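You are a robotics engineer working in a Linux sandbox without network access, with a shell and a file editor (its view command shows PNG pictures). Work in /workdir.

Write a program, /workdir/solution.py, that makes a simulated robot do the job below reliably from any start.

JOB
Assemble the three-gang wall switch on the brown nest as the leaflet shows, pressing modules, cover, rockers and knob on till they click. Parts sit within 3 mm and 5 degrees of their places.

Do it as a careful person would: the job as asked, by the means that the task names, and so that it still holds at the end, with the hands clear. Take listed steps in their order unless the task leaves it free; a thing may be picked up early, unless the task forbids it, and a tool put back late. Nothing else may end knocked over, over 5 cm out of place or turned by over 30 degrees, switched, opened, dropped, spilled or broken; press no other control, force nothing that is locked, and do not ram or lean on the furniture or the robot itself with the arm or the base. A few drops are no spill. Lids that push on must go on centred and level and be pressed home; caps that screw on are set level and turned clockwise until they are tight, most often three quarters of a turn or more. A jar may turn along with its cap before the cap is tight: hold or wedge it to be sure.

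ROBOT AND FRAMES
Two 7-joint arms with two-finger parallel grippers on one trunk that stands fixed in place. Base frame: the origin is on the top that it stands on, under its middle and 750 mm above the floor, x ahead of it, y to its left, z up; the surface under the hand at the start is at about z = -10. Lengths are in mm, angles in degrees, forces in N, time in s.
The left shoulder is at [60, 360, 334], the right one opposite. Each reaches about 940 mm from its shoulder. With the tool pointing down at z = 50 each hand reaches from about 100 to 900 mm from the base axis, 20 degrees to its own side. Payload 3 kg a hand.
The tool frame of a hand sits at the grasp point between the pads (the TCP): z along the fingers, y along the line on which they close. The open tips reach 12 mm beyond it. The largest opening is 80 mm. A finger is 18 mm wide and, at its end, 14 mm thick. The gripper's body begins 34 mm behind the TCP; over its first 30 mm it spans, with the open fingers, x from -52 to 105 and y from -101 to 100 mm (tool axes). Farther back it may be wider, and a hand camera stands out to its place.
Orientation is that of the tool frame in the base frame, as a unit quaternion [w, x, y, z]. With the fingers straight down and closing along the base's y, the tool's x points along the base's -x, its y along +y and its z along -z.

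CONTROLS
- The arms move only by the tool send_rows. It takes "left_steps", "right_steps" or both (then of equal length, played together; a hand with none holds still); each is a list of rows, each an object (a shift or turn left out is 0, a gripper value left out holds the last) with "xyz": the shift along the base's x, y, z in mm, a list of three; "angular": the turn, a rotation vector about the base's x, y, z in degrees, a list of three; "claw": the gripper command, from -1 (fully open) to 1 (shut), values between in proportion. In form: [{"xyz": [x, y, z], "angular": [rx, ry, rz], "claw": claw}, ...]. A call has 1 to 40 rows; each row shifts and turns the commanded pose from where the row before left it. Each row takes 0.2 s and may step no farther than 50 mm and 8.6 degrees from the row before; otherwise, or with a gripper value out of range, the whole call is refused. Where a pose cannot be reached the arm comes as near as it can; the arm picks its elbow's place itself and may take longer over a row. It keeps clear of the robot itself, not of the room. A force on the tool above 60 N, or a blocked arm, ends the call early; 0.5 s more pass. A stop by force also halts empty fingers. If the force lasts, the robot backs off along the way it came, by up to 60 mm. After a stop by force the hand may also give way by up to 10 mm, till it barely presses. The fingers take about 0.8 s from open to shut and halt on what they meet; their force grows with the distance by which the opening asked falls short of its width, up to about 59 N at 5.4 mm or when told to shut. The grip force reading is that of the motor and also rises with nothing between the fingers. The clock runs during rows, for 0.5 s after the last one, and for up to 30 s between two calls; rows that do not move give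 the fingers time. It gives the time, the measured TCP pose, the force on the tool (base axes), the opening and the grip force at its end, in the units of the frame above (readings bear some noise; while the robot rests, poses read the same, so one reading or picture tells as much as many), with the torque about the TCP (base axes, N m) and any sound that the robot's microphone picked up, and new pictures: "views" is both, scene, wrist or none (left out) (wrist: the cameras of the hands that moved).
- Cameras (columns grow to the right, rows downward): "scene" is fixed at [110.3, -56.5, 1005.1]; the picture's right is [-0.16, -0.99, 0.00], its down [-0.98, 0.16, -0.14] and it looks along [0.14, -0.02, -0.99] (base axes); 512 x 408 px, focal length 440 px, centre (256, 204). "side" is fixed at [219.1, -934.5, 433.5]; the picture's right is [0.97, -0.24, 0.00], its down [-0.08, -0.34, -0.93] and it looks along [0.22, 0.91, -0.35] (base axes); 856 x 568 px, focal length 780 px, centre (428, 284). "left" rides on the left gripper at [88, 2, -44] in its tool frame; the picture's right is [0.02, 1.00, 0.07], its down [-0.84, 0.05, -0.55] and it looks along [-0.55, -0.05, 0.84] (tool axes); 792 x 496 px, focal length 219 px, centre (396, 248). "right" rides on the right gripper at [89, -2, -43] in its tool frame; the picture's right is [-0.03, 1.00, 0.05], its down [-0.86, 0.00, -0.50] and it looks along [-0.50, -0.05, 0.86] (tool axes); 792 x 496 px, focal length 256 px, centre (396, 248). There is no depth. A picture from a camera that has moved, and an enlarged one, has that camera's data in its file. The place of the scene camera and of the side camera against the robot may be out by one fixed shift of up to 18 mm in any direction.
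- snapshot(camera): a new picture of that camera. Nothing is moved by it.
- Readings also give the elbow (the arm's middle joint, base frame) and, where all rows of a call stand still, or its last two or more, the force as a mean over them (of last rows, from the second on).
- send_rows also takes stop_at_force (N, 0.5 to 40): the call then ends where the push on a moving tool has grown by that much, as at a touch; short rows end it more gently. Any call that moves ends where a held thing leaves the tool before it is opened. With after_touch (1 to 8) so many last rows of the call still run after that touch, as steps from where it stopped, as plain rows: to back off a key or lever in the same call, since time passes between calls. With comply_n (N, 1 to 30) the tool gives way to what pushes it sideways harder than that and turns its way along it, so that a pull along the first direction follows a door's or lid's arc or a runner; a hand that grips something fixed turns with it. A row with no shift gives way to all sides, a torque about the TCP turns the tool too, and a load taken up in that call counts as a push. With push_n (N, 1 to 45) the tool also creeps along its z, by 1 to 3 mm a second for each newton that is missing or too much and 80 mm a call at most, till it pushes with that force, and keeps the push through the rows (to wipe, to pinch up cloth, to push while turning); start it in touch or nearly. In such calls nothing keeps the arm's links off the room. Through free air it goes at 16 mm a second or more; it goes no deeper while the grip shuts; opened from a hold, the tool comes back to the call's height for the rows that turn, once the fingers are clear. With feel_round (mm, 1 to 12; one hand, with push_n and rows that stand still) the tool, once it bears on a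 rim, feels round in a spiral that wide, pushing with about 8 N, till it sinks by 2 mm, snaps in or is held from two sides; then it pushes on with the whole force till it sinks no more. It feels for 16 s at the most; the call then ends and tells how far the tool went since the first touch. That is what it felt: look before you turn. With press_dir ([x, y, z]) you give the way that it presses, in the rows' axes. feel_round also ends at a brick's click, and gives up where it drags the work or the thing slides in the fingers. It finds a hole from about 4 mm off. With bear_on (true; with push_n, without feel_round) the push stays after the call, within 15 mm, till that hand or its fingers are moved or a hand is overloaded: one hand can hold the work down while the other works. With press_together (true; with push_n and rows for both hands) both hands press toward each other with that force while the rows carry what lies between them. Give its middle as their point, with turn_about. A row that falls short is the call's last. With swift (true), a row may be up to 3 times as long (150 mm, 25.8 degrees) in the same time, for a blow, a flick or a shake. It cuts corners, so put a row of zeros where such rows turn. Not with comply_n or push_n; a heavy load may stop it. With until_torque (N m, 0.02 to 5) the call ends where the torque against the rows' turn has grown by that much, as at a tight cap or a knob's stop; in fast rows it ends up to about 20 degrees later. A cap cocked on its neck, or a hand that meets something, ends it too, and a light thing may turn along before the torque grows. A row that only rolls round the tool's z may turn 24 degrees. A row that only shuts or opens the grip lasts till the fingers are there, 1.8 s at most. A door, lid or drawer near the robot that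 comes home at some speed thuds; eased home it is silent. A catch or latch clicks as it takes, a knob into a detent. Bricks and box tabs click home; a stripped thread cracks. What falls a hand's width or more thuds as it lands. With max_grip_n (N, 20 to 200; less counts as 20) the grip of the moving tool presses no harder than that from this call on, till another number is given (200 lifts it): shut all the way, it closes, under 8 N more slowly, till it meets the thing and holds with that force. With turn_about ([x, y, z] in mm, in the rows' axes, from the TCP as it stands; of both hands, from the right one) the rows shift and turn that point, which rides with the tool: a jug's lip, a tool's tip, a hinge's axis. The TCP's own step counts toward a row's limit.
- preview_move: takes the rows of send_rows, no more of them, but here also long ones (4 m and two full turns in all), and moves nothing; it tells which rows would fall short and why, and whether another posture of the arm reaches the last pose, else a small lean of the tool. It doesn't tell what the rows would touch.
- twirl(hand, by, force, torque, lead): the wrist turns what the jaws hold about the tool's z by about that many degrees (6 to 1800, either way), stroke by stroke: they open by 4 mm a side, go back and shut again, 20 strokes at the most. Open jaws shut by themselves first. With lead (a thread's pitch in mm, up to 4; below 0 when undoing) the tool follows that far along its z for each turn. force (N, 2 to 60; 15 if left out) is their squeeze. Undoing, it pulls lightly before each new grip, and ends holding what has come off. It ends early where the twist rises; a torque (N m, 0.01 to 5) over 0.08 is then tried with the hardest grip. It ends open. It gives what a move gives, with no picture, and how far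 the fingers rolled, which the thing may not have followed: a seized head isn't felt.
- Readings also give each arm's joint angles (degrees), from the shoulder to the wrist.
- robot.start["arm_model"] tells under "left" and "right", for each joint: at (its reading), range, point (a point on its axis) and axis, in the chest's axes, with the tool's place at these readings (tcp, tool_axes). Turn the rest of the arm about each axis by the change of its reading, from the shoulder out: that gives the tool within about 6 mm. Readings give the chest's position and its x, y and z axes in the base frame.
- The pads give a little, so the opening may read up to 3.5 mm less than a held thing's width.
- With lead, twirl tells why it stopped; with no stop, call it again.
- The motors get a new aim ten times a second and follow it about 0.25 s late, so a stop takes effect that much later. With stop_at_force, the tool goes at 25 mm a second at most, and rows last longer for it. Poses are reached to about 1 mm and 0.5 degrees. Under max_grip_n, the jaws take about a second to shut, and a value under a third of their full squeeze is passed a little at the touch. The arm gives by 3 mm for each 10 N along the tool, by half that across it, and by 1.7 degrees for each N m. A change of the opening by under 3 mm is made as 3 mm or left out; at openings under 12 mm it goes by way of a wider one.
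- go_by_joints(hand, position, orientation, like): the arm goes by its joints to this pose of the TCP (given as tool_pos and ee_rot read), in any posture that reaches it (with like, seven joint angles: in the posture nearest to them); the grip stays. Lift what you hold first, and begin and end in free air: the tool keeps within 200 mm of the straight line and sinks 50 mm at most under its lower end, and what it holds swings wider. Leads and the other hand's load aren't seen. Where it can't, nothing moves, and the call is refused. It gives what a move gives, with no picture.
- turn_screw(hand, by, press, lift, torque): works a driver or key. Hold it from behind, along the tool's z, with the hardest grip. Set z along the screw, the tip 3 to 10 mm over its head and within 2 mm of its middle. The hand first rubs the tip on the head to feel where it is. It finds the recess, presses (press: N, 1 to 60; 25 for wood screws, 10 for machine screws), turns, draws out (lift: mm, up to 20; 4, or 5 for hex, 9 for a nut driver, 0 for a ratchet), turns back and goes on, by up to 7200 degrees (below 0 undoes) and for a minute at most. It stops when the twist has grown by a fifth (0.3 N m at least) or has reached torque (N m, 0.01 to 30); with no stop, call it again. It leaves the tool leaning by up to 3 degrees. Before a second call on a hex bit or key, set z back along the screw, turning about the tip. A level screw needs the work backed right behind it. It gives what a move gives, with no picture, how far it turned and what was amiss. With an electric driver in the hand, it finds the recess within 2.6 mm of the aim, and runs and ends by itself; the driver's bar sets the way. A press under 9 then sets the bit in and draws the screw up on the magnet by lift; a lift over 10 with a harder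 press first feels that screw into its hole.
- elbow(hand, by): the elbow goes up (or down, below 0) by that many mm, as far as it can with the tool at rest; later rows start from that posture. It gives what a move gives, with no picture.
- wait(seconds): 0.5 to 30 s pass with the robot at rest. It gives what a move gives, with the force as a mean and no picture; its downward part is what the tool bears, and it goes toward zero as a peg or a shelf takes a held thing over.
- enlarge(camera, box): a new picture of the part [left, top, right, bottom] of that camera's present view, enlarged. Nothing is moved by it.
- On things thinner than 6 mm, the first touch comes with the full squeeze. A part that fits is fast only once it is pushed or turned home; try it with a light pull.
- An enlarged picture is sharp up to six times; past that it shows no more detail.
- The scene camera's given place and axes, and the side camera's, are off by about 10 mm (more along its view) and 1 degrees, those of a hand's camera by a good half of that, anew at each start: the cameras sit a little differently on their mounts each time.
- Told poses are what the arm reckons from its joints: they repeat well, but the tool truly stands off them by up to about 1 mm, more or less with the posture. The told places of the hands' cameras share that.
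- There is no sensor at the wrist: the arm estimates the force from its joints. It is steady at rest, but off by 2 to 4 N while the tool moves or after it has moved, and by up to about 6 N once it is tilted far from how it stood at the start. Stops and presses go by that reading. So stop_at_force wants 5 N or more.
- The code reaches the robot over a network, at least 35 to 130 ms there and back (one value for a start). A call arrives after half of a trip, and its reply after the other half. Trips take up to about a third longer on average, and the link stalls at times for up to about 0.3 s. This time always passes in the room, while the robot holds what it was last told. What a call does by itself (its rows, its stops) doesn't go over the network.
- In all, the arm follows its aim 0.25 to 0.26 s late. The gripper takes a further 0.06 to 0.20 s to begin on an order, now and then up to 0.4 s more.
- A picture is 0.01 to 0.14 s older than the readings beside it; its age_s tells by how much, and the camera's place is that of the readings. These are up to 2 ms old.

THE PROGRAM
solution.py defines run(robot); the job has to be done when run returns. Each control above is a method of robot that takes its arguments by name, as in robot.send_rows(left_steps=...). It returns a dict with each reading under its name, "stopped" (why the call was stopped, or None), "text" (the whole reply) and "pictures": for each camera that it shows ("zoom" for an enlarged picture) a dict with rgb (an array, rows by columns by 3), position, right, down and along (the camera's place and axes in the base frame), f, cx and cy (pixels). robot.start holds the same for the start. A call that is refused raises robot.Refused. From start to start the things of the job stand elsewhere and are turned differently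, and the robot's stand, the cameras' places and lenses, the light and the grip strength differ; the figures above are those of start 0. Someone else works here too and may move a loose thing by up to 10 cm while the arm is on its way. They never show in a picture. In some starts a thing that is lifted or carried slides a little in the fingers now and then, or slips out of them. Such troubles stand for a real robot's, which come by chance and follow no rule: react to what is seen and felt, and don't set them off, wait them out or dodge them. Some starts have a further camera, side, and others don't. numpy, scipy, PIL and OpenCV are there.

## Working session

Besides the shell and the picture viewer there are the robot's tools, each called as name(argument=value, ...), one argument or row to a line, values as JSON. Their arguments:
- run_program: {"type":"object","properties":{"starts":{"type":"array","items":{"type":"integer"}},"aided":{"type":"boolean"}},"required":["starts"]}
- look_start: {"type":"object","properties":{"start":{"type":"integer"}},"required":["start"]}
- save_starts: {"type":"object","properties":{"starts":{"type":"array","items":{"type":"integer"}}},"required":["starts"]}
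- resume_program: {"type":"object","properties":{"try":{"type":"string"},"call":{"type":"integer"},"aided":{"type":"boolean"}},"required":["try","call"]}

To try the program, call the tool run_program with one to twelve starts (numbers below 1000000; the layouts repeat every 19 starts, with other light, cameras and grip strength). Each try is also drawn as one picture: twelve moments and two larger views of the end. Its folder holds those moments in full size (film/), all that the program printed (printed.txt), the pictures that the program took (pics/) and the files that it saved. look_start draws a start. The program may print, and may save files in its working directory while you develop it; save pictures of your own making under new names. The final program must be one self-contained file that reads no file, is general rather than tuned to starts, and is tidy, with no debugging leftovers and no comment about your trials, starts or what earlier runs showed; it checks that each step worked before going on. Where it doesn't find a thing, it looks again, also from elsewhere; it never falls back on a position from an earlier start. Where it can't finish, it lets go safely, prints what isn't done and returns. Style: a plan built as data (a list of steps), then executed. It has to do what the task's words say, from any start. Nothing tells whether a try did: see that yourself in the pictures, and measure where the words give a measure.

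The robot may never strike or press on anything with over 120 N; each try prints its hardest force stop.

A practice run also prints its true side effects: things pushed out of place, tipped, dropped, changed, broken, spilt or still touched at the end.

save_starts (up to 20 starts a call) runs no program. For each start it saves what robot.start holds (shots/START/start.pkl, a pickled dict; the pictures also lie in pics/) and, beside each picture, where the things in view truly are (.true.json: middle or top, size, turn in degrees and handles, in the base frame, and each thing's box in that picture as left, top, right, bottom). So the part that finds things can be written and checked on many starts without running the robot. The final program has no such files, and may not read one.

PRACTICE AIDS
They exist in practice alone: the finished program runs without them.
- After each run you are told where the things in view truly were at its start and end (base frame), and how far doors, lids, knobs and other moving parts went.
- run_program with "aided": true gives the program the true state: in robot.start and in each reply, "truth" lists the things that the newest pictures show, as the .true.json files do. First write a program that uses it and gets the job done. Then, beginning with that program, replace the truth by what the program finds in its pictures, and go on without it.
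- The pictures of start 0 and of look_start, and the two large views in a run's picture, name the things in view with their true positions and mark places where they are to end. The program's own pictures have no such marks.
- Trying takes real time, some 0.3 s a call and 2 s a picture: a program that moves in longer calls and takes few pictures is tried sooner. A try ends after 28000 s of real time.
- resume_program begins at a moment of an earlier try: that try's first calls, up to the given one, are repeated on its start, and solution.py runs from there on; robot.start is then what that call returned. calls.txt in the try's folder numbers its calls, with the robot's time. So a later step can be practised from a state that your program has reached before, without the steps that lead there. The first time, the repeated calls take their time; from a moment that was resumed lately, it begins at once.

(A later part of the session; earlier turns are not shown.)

```bash
cd /workdir && cat src/c_fit.py src/d_colour.py src/f_hand.py
```

```text
# ----------------------------------------------------------------------------------------------
# Fitting shapes to pictures
# ----------------------------------------------------------------------------------------------


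class View:
    """A picture with its camera's pose (x right, y down, z ahead), the shapes that screen parts of it,
    its colour cast and the tint that the mat has in it."""

    def __init__(self, rgb, pose, focal, centre, screens=(), cast=0.0, mat=None):
        self.rgb, self.pose, self.focal, self.cast, self.mat = rgb, pose, focal, cast, mat
        self.centre, self.screens = np.array(centre, float), list(screens)
        self.size = np.array(rgb.shape[1::-1])
        self.slopes = {}

    def project(self, points):
        seen = apply(inv(self.pose), points)
        return self.centre + self.focal * seen[..., :2] / np.maximum(seen[..., 2:], 1e-3)

    def rays(self, pixels):
        flat = (np.asarray(pixels, float) - self.centre) / self.focal
        return np.concatenate([flat, np.ones_like(flat[..., :1])], -1) @ self.pose[:3, :3].T

    def on_level(self, pixels, z):
        rays = self.rays(pixels)
        return self.pose[:3, 3] + rays * (z - self.pose[2, 3]) / np.minimum(rays[..., 2:], -1e-3)

    def pixels_per_mm(self, point):
        return self.focal / max(apply(inv(self.pose), point)[2], 1.0)

    def contains(self, pixels, margin=0):
        return np.all((pixels >= margin) & (pixels <= self.size - 1 - margin), -1)

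    def hidden(self, points, screens):
        covered = np.zeros(len(points), bool)
        for shape, pose in screens:
            origin = apply(inv(pose), self.pose[:3, 3])
            rays = apply(inv(pose), points) - origin
            near = norm(np.cross(rays, shape.middle - origin)) < shape.radius * norm(rays)
            if near.any():
                covered[near] |= shape.cast(origin, rays[near])[0] < 1 - 0.3 / norm(rays[near])
        return covered

    @cached_property
    def smooth(self):
        return cv2.GaussianBlur(self.rgb.astype(np.float32), (0, 0), np.clip(self.focal / 800, 0.6, 1.5))

    def tones(self, pixels):
        """Red over green, blue over green and lightness, as logarithms, less the camera's cast."""
        columns, rows = np.moveaxis(np.clip(pixels + 0.5, 0, self.size - 1).astype(int), -1, 0)
        red, green, blue = np.moveaxis(np.log(self.smooth[rows, columns] + 4), -1, 0)
        return np.stack([red - green, blue - green, (red + green + blue) / 3], -1) - self.cast

    def slope(self, blur):
        """The colour steps along the picture's columns and rows, at this blur in pixels."""
        if blur not in self.slopes:
            tone = np.log(cv2.GaussianBlur(self.rgb.astype(np.float32), (0, 0), 0.7) + 20)
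            tone = cv2.GaussianBlur(tone, (0, 0), blur)
            gain = np.hypot(blur, 1.0) * 2.5 / 8
            self.slopes[blur] = [gain * cv2.Sobel(tone, cv2.CV_32F, *axis) for axis in ((1, 0), (0, 1))]
        return self.slopes[blur]


def render(view, shape, pose, pixels):
    """The index of the shape's solid that each pixel shows, or -1."""
    back = inv(pose)
    origin, rays = apply(back, view.pose[:3, 3]), view.rays(pixels) @ back[:3, :3].T
    near = norm(np.cross(rays, shape.middle - origin)) < shape.radius * norm(rays)
    solids = np.full(near.shape, -1)
    if near.any():
        depth, solid = shape.cast(origin, rays[near])
        solids[near] = np.where(np.isfinite(depth), solid, -1)
    return solids


def sample(image, pixels):
    pixels = pixels.astype(np.float32)
    return cv2.remap(image, pixels[..., 0], pixels[..., 1], cv2.INTER_LINEAR)


class EdgeProbe:
    """The edges that one view shows across the visible edges of a shape at a supposed pose."""

    def __init__(self, view, shape, pose, reach, grain):
        self.view = view
        points, tangents, normals = shape.edge_samples
        facing = np.einsum("nij,nj->ni", normals, apply(inv(pose), view.pose[:3, 3]) - points) > 0
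        rim = facing[:, 0] != facing[:, 1]
        bend = np.einsum("ni,ni->n", normals[:, 0], normals[:, 1])
        world = apply(pose, points)
        use = (rim | (bend < 0.9)) & view.contains(view.project(world), 4)
        others = [screen for screen in view.screens if screen[0] is not shape]
        use[use] = ~view.hidden(world[use], [(shape, pose), *others])
        self.index = np.flatnonzero(use)
        self.points = points[use]
        if not use.any():
            return
        self.pixels = view.project(world[use])
        along = view.project(apply(pose, self.points + 0.1 * tangents[use])) - self.pixels
        self.scale = view.pixels_per_mm(apply(pose, shape.middle))
        self.weight = np.clip(norm(along) / (0.1 * self.scale), 0.05, 1)
        along /= norm(along)[:, None] + 1e-9
        self.across = along[:, ::-1] * [1, -1]
        sides = [render(view, shape, pose, self.pixels + side * self.scale * self.across) for side in (-0.2, 0.2)]
        self.weight *= np.where(np.minimum(*sides) < 0, 1.0, 0.4)
        blur = max(0.7, round(2 * grain * self.scale) / 2)
        pace = max(0.5, blur / 2)
        count = int(reach * self.scale / pace) + 3
        self.pace = pace / self.scale
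        self.offsets = np.arange(-count, count + 1) * self.pace
        line = self.pixels[:, None] + self.scale * self.offsets[:, None] * self.across[:, None]
        taps = np.linspace(-0.4, 0.4, 5) * shape.spacing * self.scale
        dx, dy = (np.mean([sample(image, line + tap * along[:, None]) for tap in taps], 0)
                  for image in view.slope(blur))
        step, skew = (norm(dx * way[:, None, :1] + dy * way[:, None, 1:]) for way in (self.across, along))
        before, after = np.roll(step, 1, 1), np.roll(step, -1, 1)
        peak = (step > before) & (step >= after)
        peak[:, [0, -1]] = False
        strength = step ** 2 / (step ** 2 + 0.12 ** 2) * np.clip(1 - 4 * (skew / (step + 1e-6)) ** 2, 0, 1)
        self.strength = np.where(peak, strength, 0)
        bow = np.minimum(before - 2 * step + after, -1e-6)
        self.places = self.offsets + self.pace * np.clip((before - after) / (2 * bow), -0.5, 0.5)

    def moves(self, pose):
        """How far each sample moves across its edge if the shape has this pose."""
        pixels = self.view.project(apply(pose, self.points))
        return np.einsum("ni,ni->n", pixels - self.pixels, self.across) / self.scale

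    def support(self, width):
        """For each sample and offset, how near and how clear the next edge is."""
        taps = np.arange(-int(3 * width / self.pace), int(3 * width / self.pace) + 1) * self.pace
        return np.exp(ndimage.grey_dilation(np.log(self.strength + 1e-3), mode="nearest",
                                            structure=-0.5 * (taps[None] / width) ** 2))

    def nearest(self, moves, width):
        """The likeliest edge for each sample: its offset and its support."""
        support = self.strength * np.exp(-0.5 * ((self.places - moves[:, None]) / width) ** 2)
        best = (np.arange(len(moves)), support.argmax(1))
        return self.places[best], support[best]


def align(sights, spread, reach):
    """Finds the small correction that best lays shapes' edges onto the edges in pictures.

    sights: (view, shape, function from the correction to the shape's pose) for each shape seen.
    spread: how large each entry of the correction may be; reach: how far edges may be off, in mm.
    Returns the correction and the share of the edges that the pictures bear out.
    """
    spread = np.array(spread, float)
    free = np.flatnonzero(spread)
    value, quality = np.zeros(len(spread)), 0.0
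    random = np.random.default_rng(0)
    for stage, span in enumerate((reach, max(reach / 3, 1.0), 1.0)):
        probes, slopes = [], []
        for view, shape, pose_at in sights:
            probe = EdgeProbe(view, shape, pose_at(value), span, min(span / 8, 0.1 + span / 25))
            if len(probe.points):
                probes.append(probe)
                slopes.append(np.stack([100 * probe.moves(pose_at(value + 0.01 * spread * unit))
                                        for unit in np.eye(len(spread))[free]], 1))
        if not probes:
            return value, 0.0
        slope, weight = np.vstack(slopes), np.concatenate([probe.weight for probe in probes])
        fine = max(0.2, 0.8 / max(probe.scale for probe in probes))
        change = np.zeros(len(free))
        if stage == 0:
            tries = np.vstack([change, random.uniform(-1, 1, (4000, len(free)))])
            for width, scatter in ((span / 5, 0.25), (span / 7, 0.15), (span / 10, 0.08), (span / 14, 0)):
                score = np.zeros(len(tries))
                for probe, part in zip(probes, slopes):
                    support = probe.support(max(width, fine)) * probe.weight[:, None]
                    support[:, [0, -1]] = 0
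                    cell = ((part @ tries.T - probe.offsets[0]) / probe.pace + 0.5).astype(int)
                    score += np.take_along_axis(support, cell.clip(0, support.shape[1] - 1), 1).sum(0)
                best = tries[np.argsort(-score)[:30]]
                change = best[0]
                tries = np.vstack([best, np.repeat(best, 50, 0) + random.normal(0, scatter, (1500, len(free)))])
        for width in np.geomspace(max(span / 8, 1.5 * fine), max(span / 16, fine), 6):
            found = [probe.nearest(part @ change, width) for probe, part in zip(probes, slopes)]
            places, support = (np.concatenate(column) for column in zip(*found))
            trust = slope.T * (weight * support / (4 * width ** 2))
            change = np.linalg.solve(trust @ slope + np.eye(len(free)),
                                     trust @ places - value[free] / spread[free])
            quality = weight @ support / weight.sum()
        value[free] += change * spread[free]
    return value, quality


def fit_pose(views, shape, pose, spread, reach):
    """The pose near the given one at which the views show the shape, and how well they do."""
    value, quality = align([(view, shape, lambda by: nudge(pose, by)) for view in views], spread, reach)
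    return nudge(pose, value), quality


# ----------------------------------------------------------------------------------------------
# Finding things by their colours
# ----------------------------------------------------------------------------------------------

# The palest and the deepest tint of each colour, and its range of lightness against the mat's.
COLOURS = {
    "teal": ((-0.9, -0.06), (-1.8, -0.15), (-0.4, 1.2)),
    "black": ((0.06, -0.05), (-0.06, 0.08), (-2.5, -0.25)),
    "grey": ((0.06, -0.05), (-0.08, 0.1), (-0.6, 0.6)),
    "steel": ((0.08, -0.08), (-0.08, 0.08), (-0.3, 1.3)),
    "white": ((0.08, -0.1), (-0.08, 0.06), (0.0, 2.5)),
    "orange": ((0.5, -0.45), (0.8, -1.4), (-0.8, 1.2)),
    "amber": ((0.3, -0.4), (0.45, -1.6), (-1.3, 1.5)),
    "red": ((0.4, 0.0), (1.8, 0.0), (-1.2, 1.2)),
    "blue": ((-0.25, 0.35), (-0.75, 0.65), (-1.2, 1.0)),
    "tan": ((0.12, -0.2), (0.26, -0.65), (-0.8, 1.3)),
    "brown": ((0.28, -0.1), (0.6, -0.36), (-1.6, 0.4)),
}
NEUTRAL = {"black", "grey", "steel", "white"}


def likeness(view, pixels):
    """For each colour and the mat, how well the pixels pass for it, from 0 to 1."""
    colours = {**COLOURS, "mat": (0.5 * view.mat, 1.5 * view.mat, (-1.6, 0.8))}
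    tones, misfits = view.tones(pixels), []
    for pale, deep, (darkest, lightest) in colours.values():
        way, tint = np.subtract(deep, pale), tones[..., :2] - pale
        along = np.clip(tint @ way / (way @ way), 0, 1)[..., None] * way
        light = tones[..., 2] - np.clip(tones[..., 2], darkest, lightest)
        misfits.append((norm(tint - along) / (0.06 + 0.12 * norm(along + pale))) ** 2 + (light / 0.2) ** 2)
    least = np.min(misfits, 0)
    return dict(zip(colours, np.exp((least - misfits) / 2 - (least / 12) ** 2).astype(np.float32)))


def unexplained(view, pixels):
    """Which pixels show something other than the shapes that the view is known to have in it."""
    seen, clear = likeness(view, pixels), view.contains(pixels)
    for shape, pose in view.screens:
        colours = {solid.colour for solid in shape.solids}
        colours |= NEUTRAL if colours & NEUTRAL else set()
        fits = None in colours or np.max([seen[colour] for colour in colours], 0) > 0.15
        clear &= ~(fits & (render(view, shape, pose, pixels) >= 0))
    return clear


def match_colours(view, shape, poses, slack, credit):
    """Slides poses that lie at one place, by up to slack, to where the view has the shape's colours.

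    Returns for each pose how well its colours match there, from 0 to 1, and the pose as slid.
    Pixels that other things may account for match with the given credit.
    """
    middle = apply(poses[0], shape.middle)
    cell = shape.radius / 19
    steps = int(slack / cell)
    offsets = np.arange(-23 - steps, 24 + steps) * cell * view.pixels_per_mm(middle)
    offsets *= norm(view.rays(view.project(middle)))
    pixels = view.project(middle) + lattice(offsets, offsets)
    clear = unexplained(view, pixels).astype(np.float32)
    seen = {colour: match * clear for colour, match in likeness(view, pixels).items()}
    colours = np.array([solid.colour for solid in shape.solids] + [""])
    own = np.max([seen[colour] for colour in colours[:-1]], 0)

    def total(image, mask):
        return cv2.matchTemplate(image, mask.astype(np.float32), cv2.TM_CCORR)

    matches = []
    for pose in poses:
        drawn = colours[render(view, shape, pose, pixels[steps:steps + 47, steps:steps + 47])]
        inside = drawn != ""
        halo = cv2.dilate(inside.astype(np.uint8), disc(2)) > inside
        hits = sum(total(seen[colour] + credit * (1 - clear), drawn == colour) for colour in set(colours[:-1]))
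        score = hits / (inside.sum() + 1 + total(own, halo))
        column, row = np.unravel_index(score.argmax(), score.shape)
        centre = apply(pose, shape.middle)
        slid = view.on_level(view.project(centre) + offsets[[23 + column, 23 + row]], centre[2])
        matches.append((float(score.max()), shift(*(slid - centre)) @ pose if steps else pose))
    return matches


def agreement(view, shape, pose):
    """How well the colours of a shape at this pose match the view; less if most of it would be hidden."""
    in_sight = 1 - view.hidden(apply(pose, shape.edge_samples[0][::3]), view.screens).mean()
    return match_colours(view, shape, [pose], 0, 0.7)[0][0] * min(in_sight / 0.4, 1)


def patches(match, others, radius):
    """The cells of a map, best first, around which a patch of about this radius stands alone."""
    contrast = cv2.GaussianBlur(match, (0, 0), 0.5 * radius) - cv2.GaussianBlur(others, (0, 0), 1.1 * radius)
    cells = np.argwhere((contrast == cv2.dilate(contrast, disc(radius))) & (contrast > 0.06))
    return sorted(map(tuple, cells), key=lambda cell: -contrast[cell])


# ----------------------------------------------------------------------------------------------
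# The hands and their cameras
# ----------------------------------------------------------------------------------------------

TIP, PAD_MIDDLE = 11.94, 3.25


class Trouble(Exception):
    """Something did not go as planned."""


class Link:
    """The robot's controls, its latest readings and the number of clicks that it has heard."""

    def __init__(self, robot):
        self.robot, self.readings, self.clicks = robot, dict(robot.start), 0

    def call(self, control, **arguments):
        try:
            reply = getattr(self.robot, control)(**arguments)
        except self.robot.Refused as refusal:
            raise Trouble(f"{control} was refused: {refusal}") from refusal
        self.readings.update(reply)
        self.clicks += any(sound in str(reply.get("heard")) for sound in ("snap", "click"))
        return reply


def camera_pose(picture):
    return frame(picture["position"], [picture[axis] for axis in ("right", "down", "along")])


def finger_poses(opening):
    return [turn(z=yaw) @ shift(y=opening / 2) for yaw in (0, 180)]


def finger_points(opening):
    tip = lattice(np.linspace(-8.7, 8.7, 7), np.linspace(0, 14.36, 6), [TIP]).reshape(-1, 3)
    points = np.vstack([tip, FINGER.points, FINGER.edge_samples[0][::7], KNUCKLE.points])
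    return np.vstack([apply(pose, points) for pose in finger_poses(opening)])


def row(a, b):
    return {"xyz": (b[:3, 3] - a[:3, 3]).tolist(), "angular": turn_between(a, b).tolist()}


def apart(a, b):
    """How far two poses lie apart, a degree counting as a millimetre."""
    return max(norm(a[:3, 3] - b[:3, 3]), norm(turn_between(a, b)))


class Hand:
    def __init__(self, link, side):
        self.link, self.side = link, side
        start = link.readings
        self.chain = Chain(start["arm_model"][side], frame(start["chest position"], start["chest axes"]))
        self.shoulder = self.chain.points[0]
        outward = np.sign(self.shoulder[1])
        self.parking = pointing(self.shoulder + [190, 260 * outward, 46], 45 * outward)
        self.lens = start["pictures"][side]
        self.told_mount = self.mount = inv(self.pose) @ camera_pose(self.lens)
        self.casts, self.mat = {side: 0.0, "zoom": 0.0}, None

    def reading(self, name):
        return np.array(self.link.readings[f"{self.side}_{name}"])

    @property
    def pose(self):
        return frame(self.reading("tool_pos"), Rotation.from_quat(np.roll(self.reading("ee_rot"), -1)).as_matrix().T)

    @property
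    def opening(self):
        return float(self.reading("width"))

    def send(self, rows, **options):
        """Plays the rows and tells why they were stopped, if they were."""
        for first in range(0, len(rows), 40):
            reply = self.link.call("send_rows", **{f"{self.side}_steps": rows[first:first + 40]}, **options)
            if reply["stopped"]:
                return reply["stopped"]
        return None

    def rows(self, poses, pace):
        rows = []
        for a, b in itertools.pairwise([self.pose, *poses]):
            count = int(max(norm(b[:3, 3] - a[:3, 3]) / pace, norm(turn_between(a, b)) / 8.4)) + 1
            rows += [row(a, blend(a, b, 1 / count))] * count
        return rows

    def move(self, *poses, pace=35, within=2.0):
        """Goes through the poses in free air and comes to rest at the last one."""
        stopped = self.send(self.rows(poses, pace) + [{}])
        for _ in range(3):
            if stopped or apart(self.pose, poses[-1]) <= within:
                break
            stopped = self.send(self.rows(poses[-1:], pace))
        if stopped:
            raise Trouble(stopped)
        if apart(self.pose, poses[-1]) > within + 2:
            raise Trouble(f"the {self.side} hand fell short of its aim")

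    def line_up(self, pose, points, within):
        """Corrects the hand till these points of the tool frame stand right over where the pose has them."""
        for tolerance in np.linspace(within, 2.2 * within, 12):
            if norm((apply(pose, points) - apply(self.pose, points))[:, :2]).max() < tolerance:
                return
            self.send([row(self.pose, blend(self.pose, shift(z=self.pose[2, 3] - pose[2, 3]) @ pose, 0.8))])

    def feel_toward(self, poses, pace, force):
        """Goes through the poses till the push has grown by that force; tells whether it touched."""
        return self.send(self.rows(poses, pace), stop_at_force=force) is not None

    def push_down(self, force, floor, drag=0.0):
        """Goes down slowly, yielding sideways, till something clicks or the push or the height is reached.

        drag: a level shift to make as soon as the tool bears on something.
        """
        clicks, at_rest, push = self.link.clicks, self.reading("ft_force"), np.zeros(3)
        for _ in range(40):
            if self.link.clicks > clicks or push[2] > force or self.pose[2, 3] < floor + 0.5:
                return
            aside = 0.06 * push[:2] * (push[2] > 8)
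            if push[2] > 4:
                aside, drag = aside + drag, 0.0
            if self.send([{"xyz": (np.append(aside, max(floor - self.pose[2, 3], -1.6)) / 4).tolist()}] * 4):
                return
            push = self.reading("ft_force") - at_rest

    def rise(self, height):
        self.send(self.rows([shift(z=height) @ self.pose], 20))

    def can_follow(self, poses):
        kept = [poses[index] for index in np.unique(np.linspace(0, len(poses) - 1, 40).round().astype(int))]
        rows = [row(a, b) for a, b in itertools.pairwise([self.pose, *kept])]
        try:
            return "every row is in reach" in self.link.call("preview_move", **{f"{self.side}_steps": rows})["text"]
        except Trouble:
            return False

    def set_opening(self, opening):
        if abs(opening - self.opening) > 1:
            self.send([{"claw": float(np.clip(1 - opening / 40, -1, 1))}, {}], max_grip_n=30)

    def view(self, picture, tool, cast=0.0):
        screens = [(shape, tool @ pose) for pose in finger_poses(self.opening) for shape in (FINGER, KNUCKLE)]
        return View(picture["rgb"], tool @ self.mount, picture["f"], (picture["cx"] - 0.5, picture["cy"] - 0.5),
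                    screens + [(PALM, tool)], cast, self.mat)

    def look(self, points=None, margin=0.0):
        """A new view from the hand's camera, enlarged to these points and a margin if they are given."""
        if points is None:
            name, reply = self.side, self.link.call("snapshot", camera=self.side)
        else:
            whole = self.view(self.lens, self.pose)
            pixels = whole.project(np.vstack([points + margin * way for way in (*np.eye(3), *-np.eye(3))]))
            pixels = np.clip(pixels, 0, whole.size)
            half = whole.size / 2 * np.clip((np.ptp(pixels, axis=0) / whole.size).max(), 1 / 6, 1)
            centre = np.clip((pixels.min(0) + pixels.max(0)) / 2, half, whole.size - half)
            corners = np.concatenate([centre - half, centre + half]).round().astype(int).tolist()
            name, reply = "zoom", self.link.call("enlarge", camera=self.side, box=corners)
        picture = reply["pictures"][name]
        return self.view(picture, camera_pose(picture) @ inv(self.told_mount), self.casts[name])

    def calibrate(self):
        """Finds how the camera truly sits, and its colour cast, from the fingers seen against the mat."""
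        sights = []
        for opening, groups in ((80, (slice(0, 1), slice(1, 2))), (30, (slice(0, 2),))):
            self.set_opening(opening)
            fingers = finger_poses(self.opening)
            for group in groups:
                view = self.look(np.vstack([apply(self.pose @ pose, FINGER.points) for pose in fingers[group]]), 14)
                view.pose, view.screens = np.eye(4), []
                sights += [(view, FINGER, lambda by, pose=pose: inv(nudge(self.told_mount, by)) @ pose)
                           for pose in fingers]
        correction, quality = align(sights, (14, 14, 14, 1.2, 1.2, 1.2, 0), 14)
        if quality < 0.45:
            return False
        self.mount = nudge(self.told_mount, correction)
        whole, part = self.look(), sights[-1][0]
        part.pose = whole.pose
        pixels = lattice(*(np.arange(0.0, length, 3) for length in whole.size)).reshape(-1, 2)
        white = np.any([render(whole, FINGER, self.pose @ pose, pixels) > 0 for pose in fingers], 0)
        whole.cast = np.median(whole.tones(pixels[white]), 0)
        tones = whole.tones(pixels)
        mat = np.median(tones[(tones[:, 0] < -0.15) & (tones[:, 0] + tones[:, 1] < -0.25)], 0)
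        whole.cast[2] += mat[2]
        same_pixels = whole.project(part.pose[:3, 3] + part.rays(pixels))
        self.casts = {self.side: whole.cast, "zoom": np.median(part.tones(pixels) - whole.tones(same_pixels), 0)}
        self.mat = mat[:2]
        return True
```

```bash
cd /workdir && cat src/h_plan.py; cat z_debug.py; cat ed.py dl.sh mk.sh; ls; ls runs* | tail -20
```

```text
# ----------------------------------------------------------------------------------------------
# Ways through free air
# ----------------------------------------------------------------------------------------------


def strain(hand, tools, relief):
    """How awkward each tool pose is for the arm: 0 if it is easy, infinite if it cannot be taken."""
    costs, body = np.full(len(tools), np.inf), apply_each(tools, HAND_POINTS)
    free = relief.headroom(body, 6) > 4
    if free.any():
        postures, misses = hand.chain.solve(tools[free])
        arm = hand.chain.underside(postures)
        cramp = 4 * np.clip(1 - hand.chain.margin(postures) / 18, 0, 1) ** 2
        crowding = np.maximum(220 - norm(arm - hand.shoulder * [1, -1, 1]).min(1), 0) / 25
        costs[free] = np.where((misses < 0.5) & (relief.headroom(arm, 6) > 0), cramp + crowding, np.inf)
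    return costs + 0.7 * (relief.headroom(body, 20) < 4)


def coordinates(tool):
    """The position, yaw, roll and tilt of a tool pose."""
    angles = Rotation.from_matrix((tool @ turn(y=180))[:3, :3]).as_euler("ZXY", degrees=True)
    return np.concatenate([tool[:3, 3], angles])


def sweep(stops):
    """Tool poses, closely spaced, through stops that are given by their coordinates."""
    steps = [stops[0]]
    for begin, end in itertools.pairwise(np.array(stops)):
        count = int(max(norm(end[:3] - begin[:3]) / 28, norm(end[3:] - begin[3:]) / 8)) + 1
        steps += list(np.linspace(begin, end, count + 1)[1:])
    steps = np.array(steps)
    poses = np.tile(np.eye(4), (len(steps), 1, 1))
    poses[:, :3, :3] = Rotation.from_euler("ZXY", steps[:, 3:], degrees=True).as_matrix()
    poses[:, :3, 3] = steps[:, :3]
    return poses @ turn(y=180)


def lifted(poses, relief, tips, margin):
    """The same way, raised just enough to clear the relief, with upright legs at both ends."""
    room = np.minimum(relief.headroom(apply_each(poses, HAND_POINTS), margin) - 14,
                      relief.headroom(apply_each(poses, tips), margin) - 12)
    need = ndimage.maximum_filter1d(poses[:, 2, 3] - room, 3)
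    need = np.maximum(need, poses[:, 2, 3])
    raised = poses.copy()
    raised[:, 2, 3] = np.minimum(np.maximum.accumulate(need), np.maximum.accumulate(need[::-1])[::-1])
    legs = [np.linspace(a, b, int(np.ceil(abs(a[2, 3] - b[2, 3]) / 30)) + 1)[1:]
            for a, b in ((poses[0], raised[0]), (raised[-1], poses[-1]))]
    return np.concatenate([legs[0], raised, raised[-1:], legs[1]])


def routes(hand, posture, a, b, relief, tips, then=()):
    """The ways, best first, on which the hand gets from a to b and can go on to the poses in `then`.

    tips: points on the fingers and on what they hold. Yields each way with the posture at the very end.
    """
    begin, end = coordinates(a), coordinates(b)
    spin = (end[3] - begin[3] + 180) % 360 - 180
    straight, roundabout = [], []
    for yaw in (begin[3] + spin, begin[3] + spin - np.copysign(360, spin)):
        last = [*end[:3], yaw, *end[4:]]
        straight.append([begin, last])
        for between in np.linspace(begin[:3], end[:3], 3):
            easy = apply(turn(z=heading(between - hand.shoulder)), [380, 0, 0]) + [*hand.shoulder[:2], between[2]]
            for via, yaws in itertools.product((between, easy), ([(begin[3] + yaw) / 2], [begin[3], yaw])):
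                roundabout.append([begin, *([*via, each, 0, 0] for each in yaws), last])
    for margin, choices in itertools.product((20, 6), (straight, roundabout)):
        ways = [lifted(sweep(stops), relief, tips, margin) for stops in choices]
        goals = [[*way, *then] for way in ways]
        postures, worst, tightest = np.tile(posture, (len(ways), 1)), 0, 15
        for step in range(max(map(len, goals))):
            postures, misses = hand.chain.approach(postures, np.array([way[:step + 1][-1] for way in goals]), 3)
            worst = np.maximum(worst, np.maximum(misses, -relief.headroom(hand.chain.underside(postures), 0)))
            tightest = np.minimum(tightest, hand.chain.margin(postures))
        for index in np.argsort([len(way) for way in ways] - 2 * tightest):
            if worst[index] < 2:
                yield ways[index], postures[index]


class Arms:
    """Both hands, of which one works while the other is parked."""

    def __init__(self, link):
        self.left, self.right = self.hands = [Hand(link, side) for side in ("left", "right")]
        self.bench = Bench(self.hands)
        self.active = self.right

    def way_to(self, hand, pose, then=(), load=()):
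        """A way for the hand that the robot confirms, or None. Parks the other hand if there may be one."""
        tips = np.vstack([finger_points(hand.opening), *load])
        ways = routes(hand, hand.reading("joint angles"), hand.pose, pose, self.bench.relief(), tips, then)
        for way, _ in itertools.islice(ways, 4):
            self.activate(hand)
            if hand.can_follow([*way, *then]):
                return way
        return None

    def activate(self, hand):
        if hand is not self.active:
            self.park()
            self.active = hand

    def park(self):
        way = self.way_to(self.active, self.active.parking)
        if way is None:
            raise Trouble(f"the {self.active.side} hand finds no way out")
        self.active.move(*way, within=5)

    def go_to_any(self, poses, costs=0.0, above=0.0):
        """Takes the handiest hand to so far above the best of these poses and returns that pose's index."""
        relief = self.bench.relief()
        table = np.array([strain(hand, np.array(poses), relief) + costs + 1.5 * (hand is not self.active)
                          + [apart(hand.pose, pose) / 400 for pose in poses] for hand in self.hands])
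        for side, index in zip(*np.unravel_index(np.argsort(table, None)[:8], table.shape)):
            hand, pose = self.hands[side], poses[index]
            way = self.way_to(hand, shift(z=above) @ pose, [pose]) if np.isfinite(table[side, index]) else None
            if way is not None:
                hand.move(*way)
                return index
        raise Trouble("neither hand can get there")


# ----------------------------------------------------------------------------------------------
# Choosing grips and moves
# ----------------------------------------------------------------------------------------------

PLAY, LOOK_HEIGHT, AWKWARD = 3.0, 38, 6
TILTS = (-27, -24, -21, -12, 0, 12, 24, 36, 48)


@dataclass(eq=False)
class Grip:
    hold: np.ndarray    # the tool's pose in the part's frame
    width: float
    bite: float         # how far the fingertips reach below the middle of the faces
    cost: float


@dataclass(eq=False)
class Move:
    hand: Hand
    grip: Grip
    take: np.ndarray    # the tool's pose where it grips
    goal: np.ndarray    # the part's pose where it is put
    cost: float
    to_seat: bool = False


def grips(part, pose, relief):
    """The grips in which the fingers get around a part that lies at this pose."""
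    found = []
    for pinch in part.pinches:
        point, axis = apply(pose, pinch.point), rigid(pose)[:3, :3] @ pinch.axis
        if abs(axis[2]) > 0.45:
            continue
        width = pinch.width * size_of(pose)
        fingers = np.vstack([finger_points(width), finger_points(width + 2 * PLAY)])
        down = axis[2] * axis - [0, 0, 1]
        for across, tilt in itertools.product((axis, -axis), TILTS):
            lean = turn(y=tilt) @ shift(z=-PAD_MIDDLE)
            tool = frame(point, [np.cross(across, down), across, down]) @ lean
            depth = apply(lean, fingers)[:, 2].max()
            bite = min(pinch.bite, depth, depth + relief.headroom(apply(tool, fingers), 2) - 0.9)
            tool = shift(z=depth - bite) @ tool
            own = apply(inv(tool) @ pose, part.shape.edge_samples[0][::2])
            beside = np.column_stack([own[:, 0], np.abs(own[:, 1]) - width / 2 - PLAY, own[:, 2]])
            if bite > 0.8 and all(solid.distance(points).min() > 0 for shape, points in
                                  ((FINGER, beside), (KNUCKLE, beside), (PALM, own)) for solid in shape.solids):
                cost = pinch.cost + abs(tilt) / 30 + 2 * (1 - bite / min(pinch.bite, depth))
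                found.append(Grip(inv(rigid(pose)) @ tool, width, bite, cost))
    return found


def release_gaps(tools, width, relief):
    """How far over these poses the fingers must stay to open freely."""
    fingers = np.vstack([finger_points(width + 2), finger_points(width + 2 * PLAY)])
    return np.maximum(0.7 - relief.headroom(apply_each(tools, fingers), 0), 0)


def moves(hands, part, pose, goals, drop, relief):
    """The moves, best first, that take a part from a pose to one of the goals and let it fall no more than drop."""
    options = grips(part, pose, relief)
    if not options or not len(goals):
        return []
    found = []
    takes = rigid(pose) @ np.array([grip.hold for grip in options])
    for hand in hands:
        pairs = []
        for grip, take, cost in zip(options, takes, strain(hand, takes, relief)):
            tools = goals @ grip.hold
            fair = np.flatnonzero((tools[:, 2, 2] < -0.3) & (np.abs(tools[:, 2, 1]) < 0.1) & np.isfinite(cost))
            pairs += [(Move(hand, grip, take, goals[index], cost + grip.cost + gap / 5), shift(z=gap) @ tools[index])
                      for index, gap in zip(fair, release_gaps(tools[fair], grip.width, relief)) if gap <= drop]
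        if pairs:
            for (move, _), cost in zip(pairs, strain(hand, np.array([tool for _, tool in pairs]), relief)):
                move.cost += cost
                found += [move] if np.isfinite(cost) else []
    return sorted(found, key=lambda move: move.cost)


def hover_height(part, goal, size, relief):
    """How far over its goal a part clears all that stands around that."""
    return max(-relief.headroom(apply(goal @ grow(size), part.shape.edge_samples[0]), 6), 0) + 13


def load_points(part, hold, size):
    return apply(inv(hold) @ grow(size), np.vstack([part.shape.points, part.shape.edge_samples[0][::6]]))


class Planner:
    """Finds the next move for a part: straight to its seat, or else to where it can be gripped better."""

    def __init__(self, arms):
        self.arms, self.bench = arms, arms.bench
        self.tried = {part: [] for part in self.bench.things.values()}

    def handiest(self, part, options):
        def cost(move):
            put = move.goal @ move.grip.hold
            return (move.cost + 0.8 * (move.hand is not self.arms.active) + apart(move.take, put) / 300
                    + norm(turn_between(move.take, put)) * part.shape.radius / 4500)
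        return sorted(options, key=cost)

    def settled(self, part, pose):
        """The pose that a part takes when it is let go on the table at this one."""
        ups = np.array([attitude[2, :3] for x, y in part.rests for attitude in part.alike(turn(x=x, y=y))])
        up = pose[:3, :3] @ ups[np.argmax(ups @ pose[2, :3])]
        tip_over = turn(*Rotation.align_vectors([0, 0, 1], up)[0].as_rotvec(degrees=True))
        pose = rigid(pose) @ grow(self.bench.size)
        return part.shape.resting(tip_over @ pose, apply(pose, part.shape.middle), self.bench.table)

    def detours(self, part, relief):
        """Moves, best first, that lay a part on the table as it has not lain before, and more upright if they can."""
        bench, attitudes, distinct = self.bench, {}, {}
        for (x, y), lean in itertools.product(part.rests, (0, -8, 8, -16, 16)):
            for rest in part.alike(turn(x=x, y=y))[::part.folds // 2]:
                if rest[2, 2] > max(rigid(part.pose)[2, 2] - 0.3, -0.5) or not lean:
                    attitudes[(*rest[2, :3].round(2), lean)] = turn(y=lean) @ rest @ grow(bench.size)
        places = [rigid(part.shape.resting(turn(z=yaw) @ attitude, spot, bench.table))
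                  for spot in bench.free_spots(part, 3) for yaw in range(0, 360, 45) for attitude in attitudes.values()]
        options = moves(self.arms.hands, part, part.pose, np.array(places), 3, relief)
        for move in options:
            rest = distinct.setdefault(move.goal.tobytes(), None)
            if rest is None:
                rest = distinct[move.goal.tobytes()] = rigid(self.settled(part, move.goal))
            move.cost += norm(turn_between(move.goal, rest)) / 8 + 8 * (1 - rest[2, 2])
            move.cost += 20 * any(apart(rest, earlier) < 35 for earlier in self.tried[part])
        best = {}
        for move in self.handiest(part, options):
            best.setdefault((move.hand, move.goal.tobytes()), move)
        return list(best.values())[:30]

    def candidates(self, part, seat, relief):
        hands, seats = self.arms.hands, np.array(part.alike(seat))
        direct = [replace(move, to_seat=True)
                  for move in self.handiest(part, moves(hands, part, part.pose, seats, part.drop, relief))]
        yield from (move for move in direct[:40] if move.cost < AWKWARD)
        detours = self.detours(part, relief)
        for move in detours:
            onward = moves(hands, part, self.settled(part, move.goal), seats, part.drop, relief)
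            if onward and onward[0].cost < min([then.cost for then in direct if then.cost >= AWKWARD], default=np.inf):
                yield move
        yield from (move for move in direct[:40] if move.cost >= AWKWARD)
        yield from detours

    def next_move(self, part, seat):
        """The move, and the way to the place over the part from which it begins."""
        others, approaches = self.bench.relief(part), {}
        self.tried[part] += part.alike(rigid(part.pose))
        for move in self.candidates(part, seat, others):
            hand, grip = move.hand, move.grip
            key = (hand.pose.round().tobytes(), move.take.tobytes())
            if key not in approaches:
                approaches[key] = self.arms.way_to(hand, shift(z=LOOK_HEIGHT) @ move.take, [move.take])
            if approaches[key] is None:
                continue
            put = move.goal @ grip.hold
            hover = shift(z=hover_height(part, move.goal, self.bench.size, others)) @ put
            tips = np.vstack([finger_points(grip.width), load_points(part, grip.hold, self.bench.size)])
            posture = hand.chain.solve(move.take[None])[0][0]
            for carry, _ in itertools.islice(routes(hand, posture, move.take, hover, others, tips, [put]), 3):
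                self.arms.activate(hand)
                if hand.can_follow([*approaches[key], move.take, *carry, put]):
                    return move, approaches[key]
        raise Trouble(f"no hand can take the {part.name} from where it lies")




# ---- debug tail (not part of the final program)
import pickle as _pk, time as _tm, builtins as _bi, traceback as _tb
np.set_printoptions(precision=1,suppress=True,linewidth=200)
_T0=_tm.time();_F=open('debug.txt','w');_V=[];_FITS=[];_J=[];_SUM=[];_PF=[0]
def _log(*a): _bi.print('%4.0f'%(_tm.time()-_T0),*a,file=_F,flush=True)
def print(*a): _log('PRINT',*a);_SUM.append('!'+(lambda t:'SLIP' if 'left the tool' in t else t[:150] if t.startswith('Stopped') else t.split(': ',1)[-1].replace('; trying again','')[:70])(' '.join(map(str,a))))
def _wrap(owner,name,after):
    f=owner[name] if isinstance(owner,dict) else getattr(owner,name)
    def g(*a,**k):
        r=f(*a,**k);after(r,*a,**k);return r
    owner.__setitem__(name,g) if isinstance(owner,dict) else setattr(owner,name,g)
def _p(T): return 'None' if T is None else '%s yaw%.1f tilt%.1f'%(T[:3,3],heading(T[:3,1])-90,np.degrees(np.arccos(np.clip(rigid(T)[2,2],-1,1))))
def _tp(T): return '%s yaw%.0f tilt%.0f'%(T[:3,3],heading(T[:3,1])-90,np.degrees(np.arcsin(np.clip(T[2,0],-1,1))))
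def _look(v,h,*a,**k): v.id=len(_V);_V.append(dict(jpg=cv2.imencode('.png',v.rgb)[1],pose=v.pose,focal=v.focal,centre=v.centre,cast=v.cast,mat=v.mat,tool=h.pose,width=h.opening,side=h.side))
_wrap(Hand,'look',_look)
def _name(shape):
    for t in([*_J[0].bench.things.values(),_J[0].bench.stand,_J[0].bench.leaflet] if _J else []):
        if t.shape is shape: return t.name
    return ([k for k,v in globals().items() if v is shape]+['stand'])[0]
def _align(r,sights,spread,reach):
    v,sh,f=sights[-1];n=_name(sh)
    _FITS.append(dict(view=v.id,name=n,pose=f(r[0]),start=f(0*r[0]),q=r[1],screens=[(_name(s),p) for s,p in v.screens],spread=spread,reach=reach))
    if _tb.extract_stack(limit=4)[0].name!='judge': _log('   fit#%d v%d'%(len(_FITS)-1,v.id),n,'q%.2f'%r[1],r[0])
_wrap(globals(),'align',_align)
def _judge(r,s,v,t,poses,*a):
    k=[i for i in range(len(_FITS)-len(poses),len(_FITS)) if np.allclose(_FITS[i]['pose'],r[1])] if len(poses) else []
    _log('  judge',_tb.extract_stack(limit=3)[0].name,t.name,'v%d'%v.id,'%.2f'%r[0],*(['fit#%d q%.2f'%(k[0],_FITS[k[0]]['q']),_p(r[1]),'d',(r[1]-_FITS[k[0]]['start'])[:3,3]] if k else []))
_wrap(Scout,'judge',_judge)
def _call(r,s,c,**k):
    if c=='preview_move' and 'every row is in reach' not in r['text']: _log('  preview',r['text'][:260])
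    if c in('send_rows','go_by_joints','elbow','wait'):
        h='left' if 'left_steps' in k or k.get('hand')=='left' else 'right';rows=k.get(h+'_steps',[]);o={a:b for a,b in k.items() if a not in(h+'_steps','max_grip_n')}
        _log('   ',c[:4],h[0],len(rows),o or '','t%.0f'%r['clock'],r[h+'_tool_pos'],'F',r[h+'_ft_force'],'w',r[h+'_width'],('q %s'%np.round(r[h+'_joint angles']).astype(int)) if len(rows)>8 or not rows else '',r.get('heard') or '',('STOP '+r['stopped'][:120]) if r['stopped'] else '')
        if r.get('heard'): _SUM.append(str(r['heard'])+'%.0f'%max(_PF[-4:]))
        _PF.append(r[h+'_ft_force'][2])
_wrap(Link,'call',_call)
_wrap(Job,'__init__',lambda r,j,*a:_J.append(j))
_wrap(Job,'feel_table',lambda r,j:_log('TABLE',j.bench.table))
_wrap(Job,'find_things',lambda r,j:(_log('SIZE',j.bench.size),_SUM.append('table %.1f size %.3f'%(j.bench.table,j.bench.size)),[_log('FOUND',t.name,_p(t.pose)) for t in j.bench.things.values()]))
_wrap(globals(),'read_order',lambda r,*a:(_log('ORDER',r),_SUM.append(''.join(n[0] for n in r or '?'))))
def _nm(r,s,part,seat,*a):
    m=r[0];_log('MOVE',part.name,m.hand.side,'seat' if m.to_seat else 'DETOUR','cost %.1f'%m.cost,'w%.0f'%m.grip.width,'take',_tp(m.take),'put',_tp(m.goal@m.grip.hold),len(r[1]))
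_wrap(Planner,'next_move',_nm)
_wrap(Job,'pick',lambda r,j,p,m:_SUM.append(p.name[:4]+':'+m.hand.side[0].upper()+('' if m.to_seat else '~')))
_wrap(Hand,'push_down',lambda r,h,f,*a:h.link.clicks or f<30 or _SUM.append('NOCLICK'))
_wrap(Job,'carry_out',lambda r,j,s:_log('DONE',s.part))
_run=run
def run(robot):
    try: _run(robot)
    finally:
        b=_J[0].bench
        _pk.dump(dict(views=_V,fits=_FITS,ground=b.ground.astype(np.float16),table=b.table,size=b.size,nest=b.nest.pose,leaflet=b.leaflet.pose,stand=b.stand.pose),open('log.pkl','wb'))
        _bi.print(' '.join(k+('x%d'%n if n>1 else '') for k,n in((k,len(list(g))) for k,g in itertools.groupby(_SUM)))[:900],'| %.0f s'%(_tm.time()-_T0))
def sub(f,*pairs):
    s=open('/workdir/src/'+f).read()
    for a,b in zip(pairs[::2],pairs[1::2]):
        assert s.count(a)==1,(f,a,s.count(a));s=s.replace(a,b)
    open('/workdir/src/'+f,'w').write(s)
def between(f,a,b,new):
    s=open('/workdir/src/'+f).read();assert s.count(a)==1,(a,s.count(a));i=s.index(a);j=s.index(b,i+1) if b else len(s)
    open('/workdir/src/'+f,'w').write(s[:i]+new+s[j:])
# compact log:  sh dl.sh RUN 'sedrange'
sed -n "$2p" runs/$1/debug.txt | grep -v -E "send . 1  t" | sed -E 's/row [0-9, ]+\(/(/; s/STOP stopped in row/STOP/; s/ \((left|right) hand\): the force on the tool changed.*//; s/ +/ /g; s/, /,/g; s/stop_at_force/saf/; s/[{}'"'"']//g; s/send //; s/ module//; s/judge //' | cut -c1-${3:-170}
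cat src/*.py z_debug.py > solution.py; python3 -m pyflakes solution.py 2>/dev/null | head; python3 -c "import ast;ast.parse(open(\"solution.py\").read())"
dev.py
devlib.py
dl.sh
e1.py
ed.py
exp1.py
exp2.py
exp3.py
exp4.py
exp5.py
exp6.py
lv.py
mk.sh
mkx.sh
mont.py
off.py
pics
pm.py
runs
shots
showlog.py
sim.py
solution.py
src
start0
t1.py
t2.py
t_col.py
t_finger.py
t_finger2.py
t_parts.py
t_parts2.py
t_parts3.py
t_parts4.py
t_static.py
v
x_common.py
x_hand.py
z_debug.py
012_start0
013_start0
014_start0
015_start5
016_start2
016_start3
016_start7
017_start3
018_start2
018_start3
018_start7
019_start7
020_start7
021_start7
022_start7
023_start0
023_start2
023_start3
023_start5
024_start5
```

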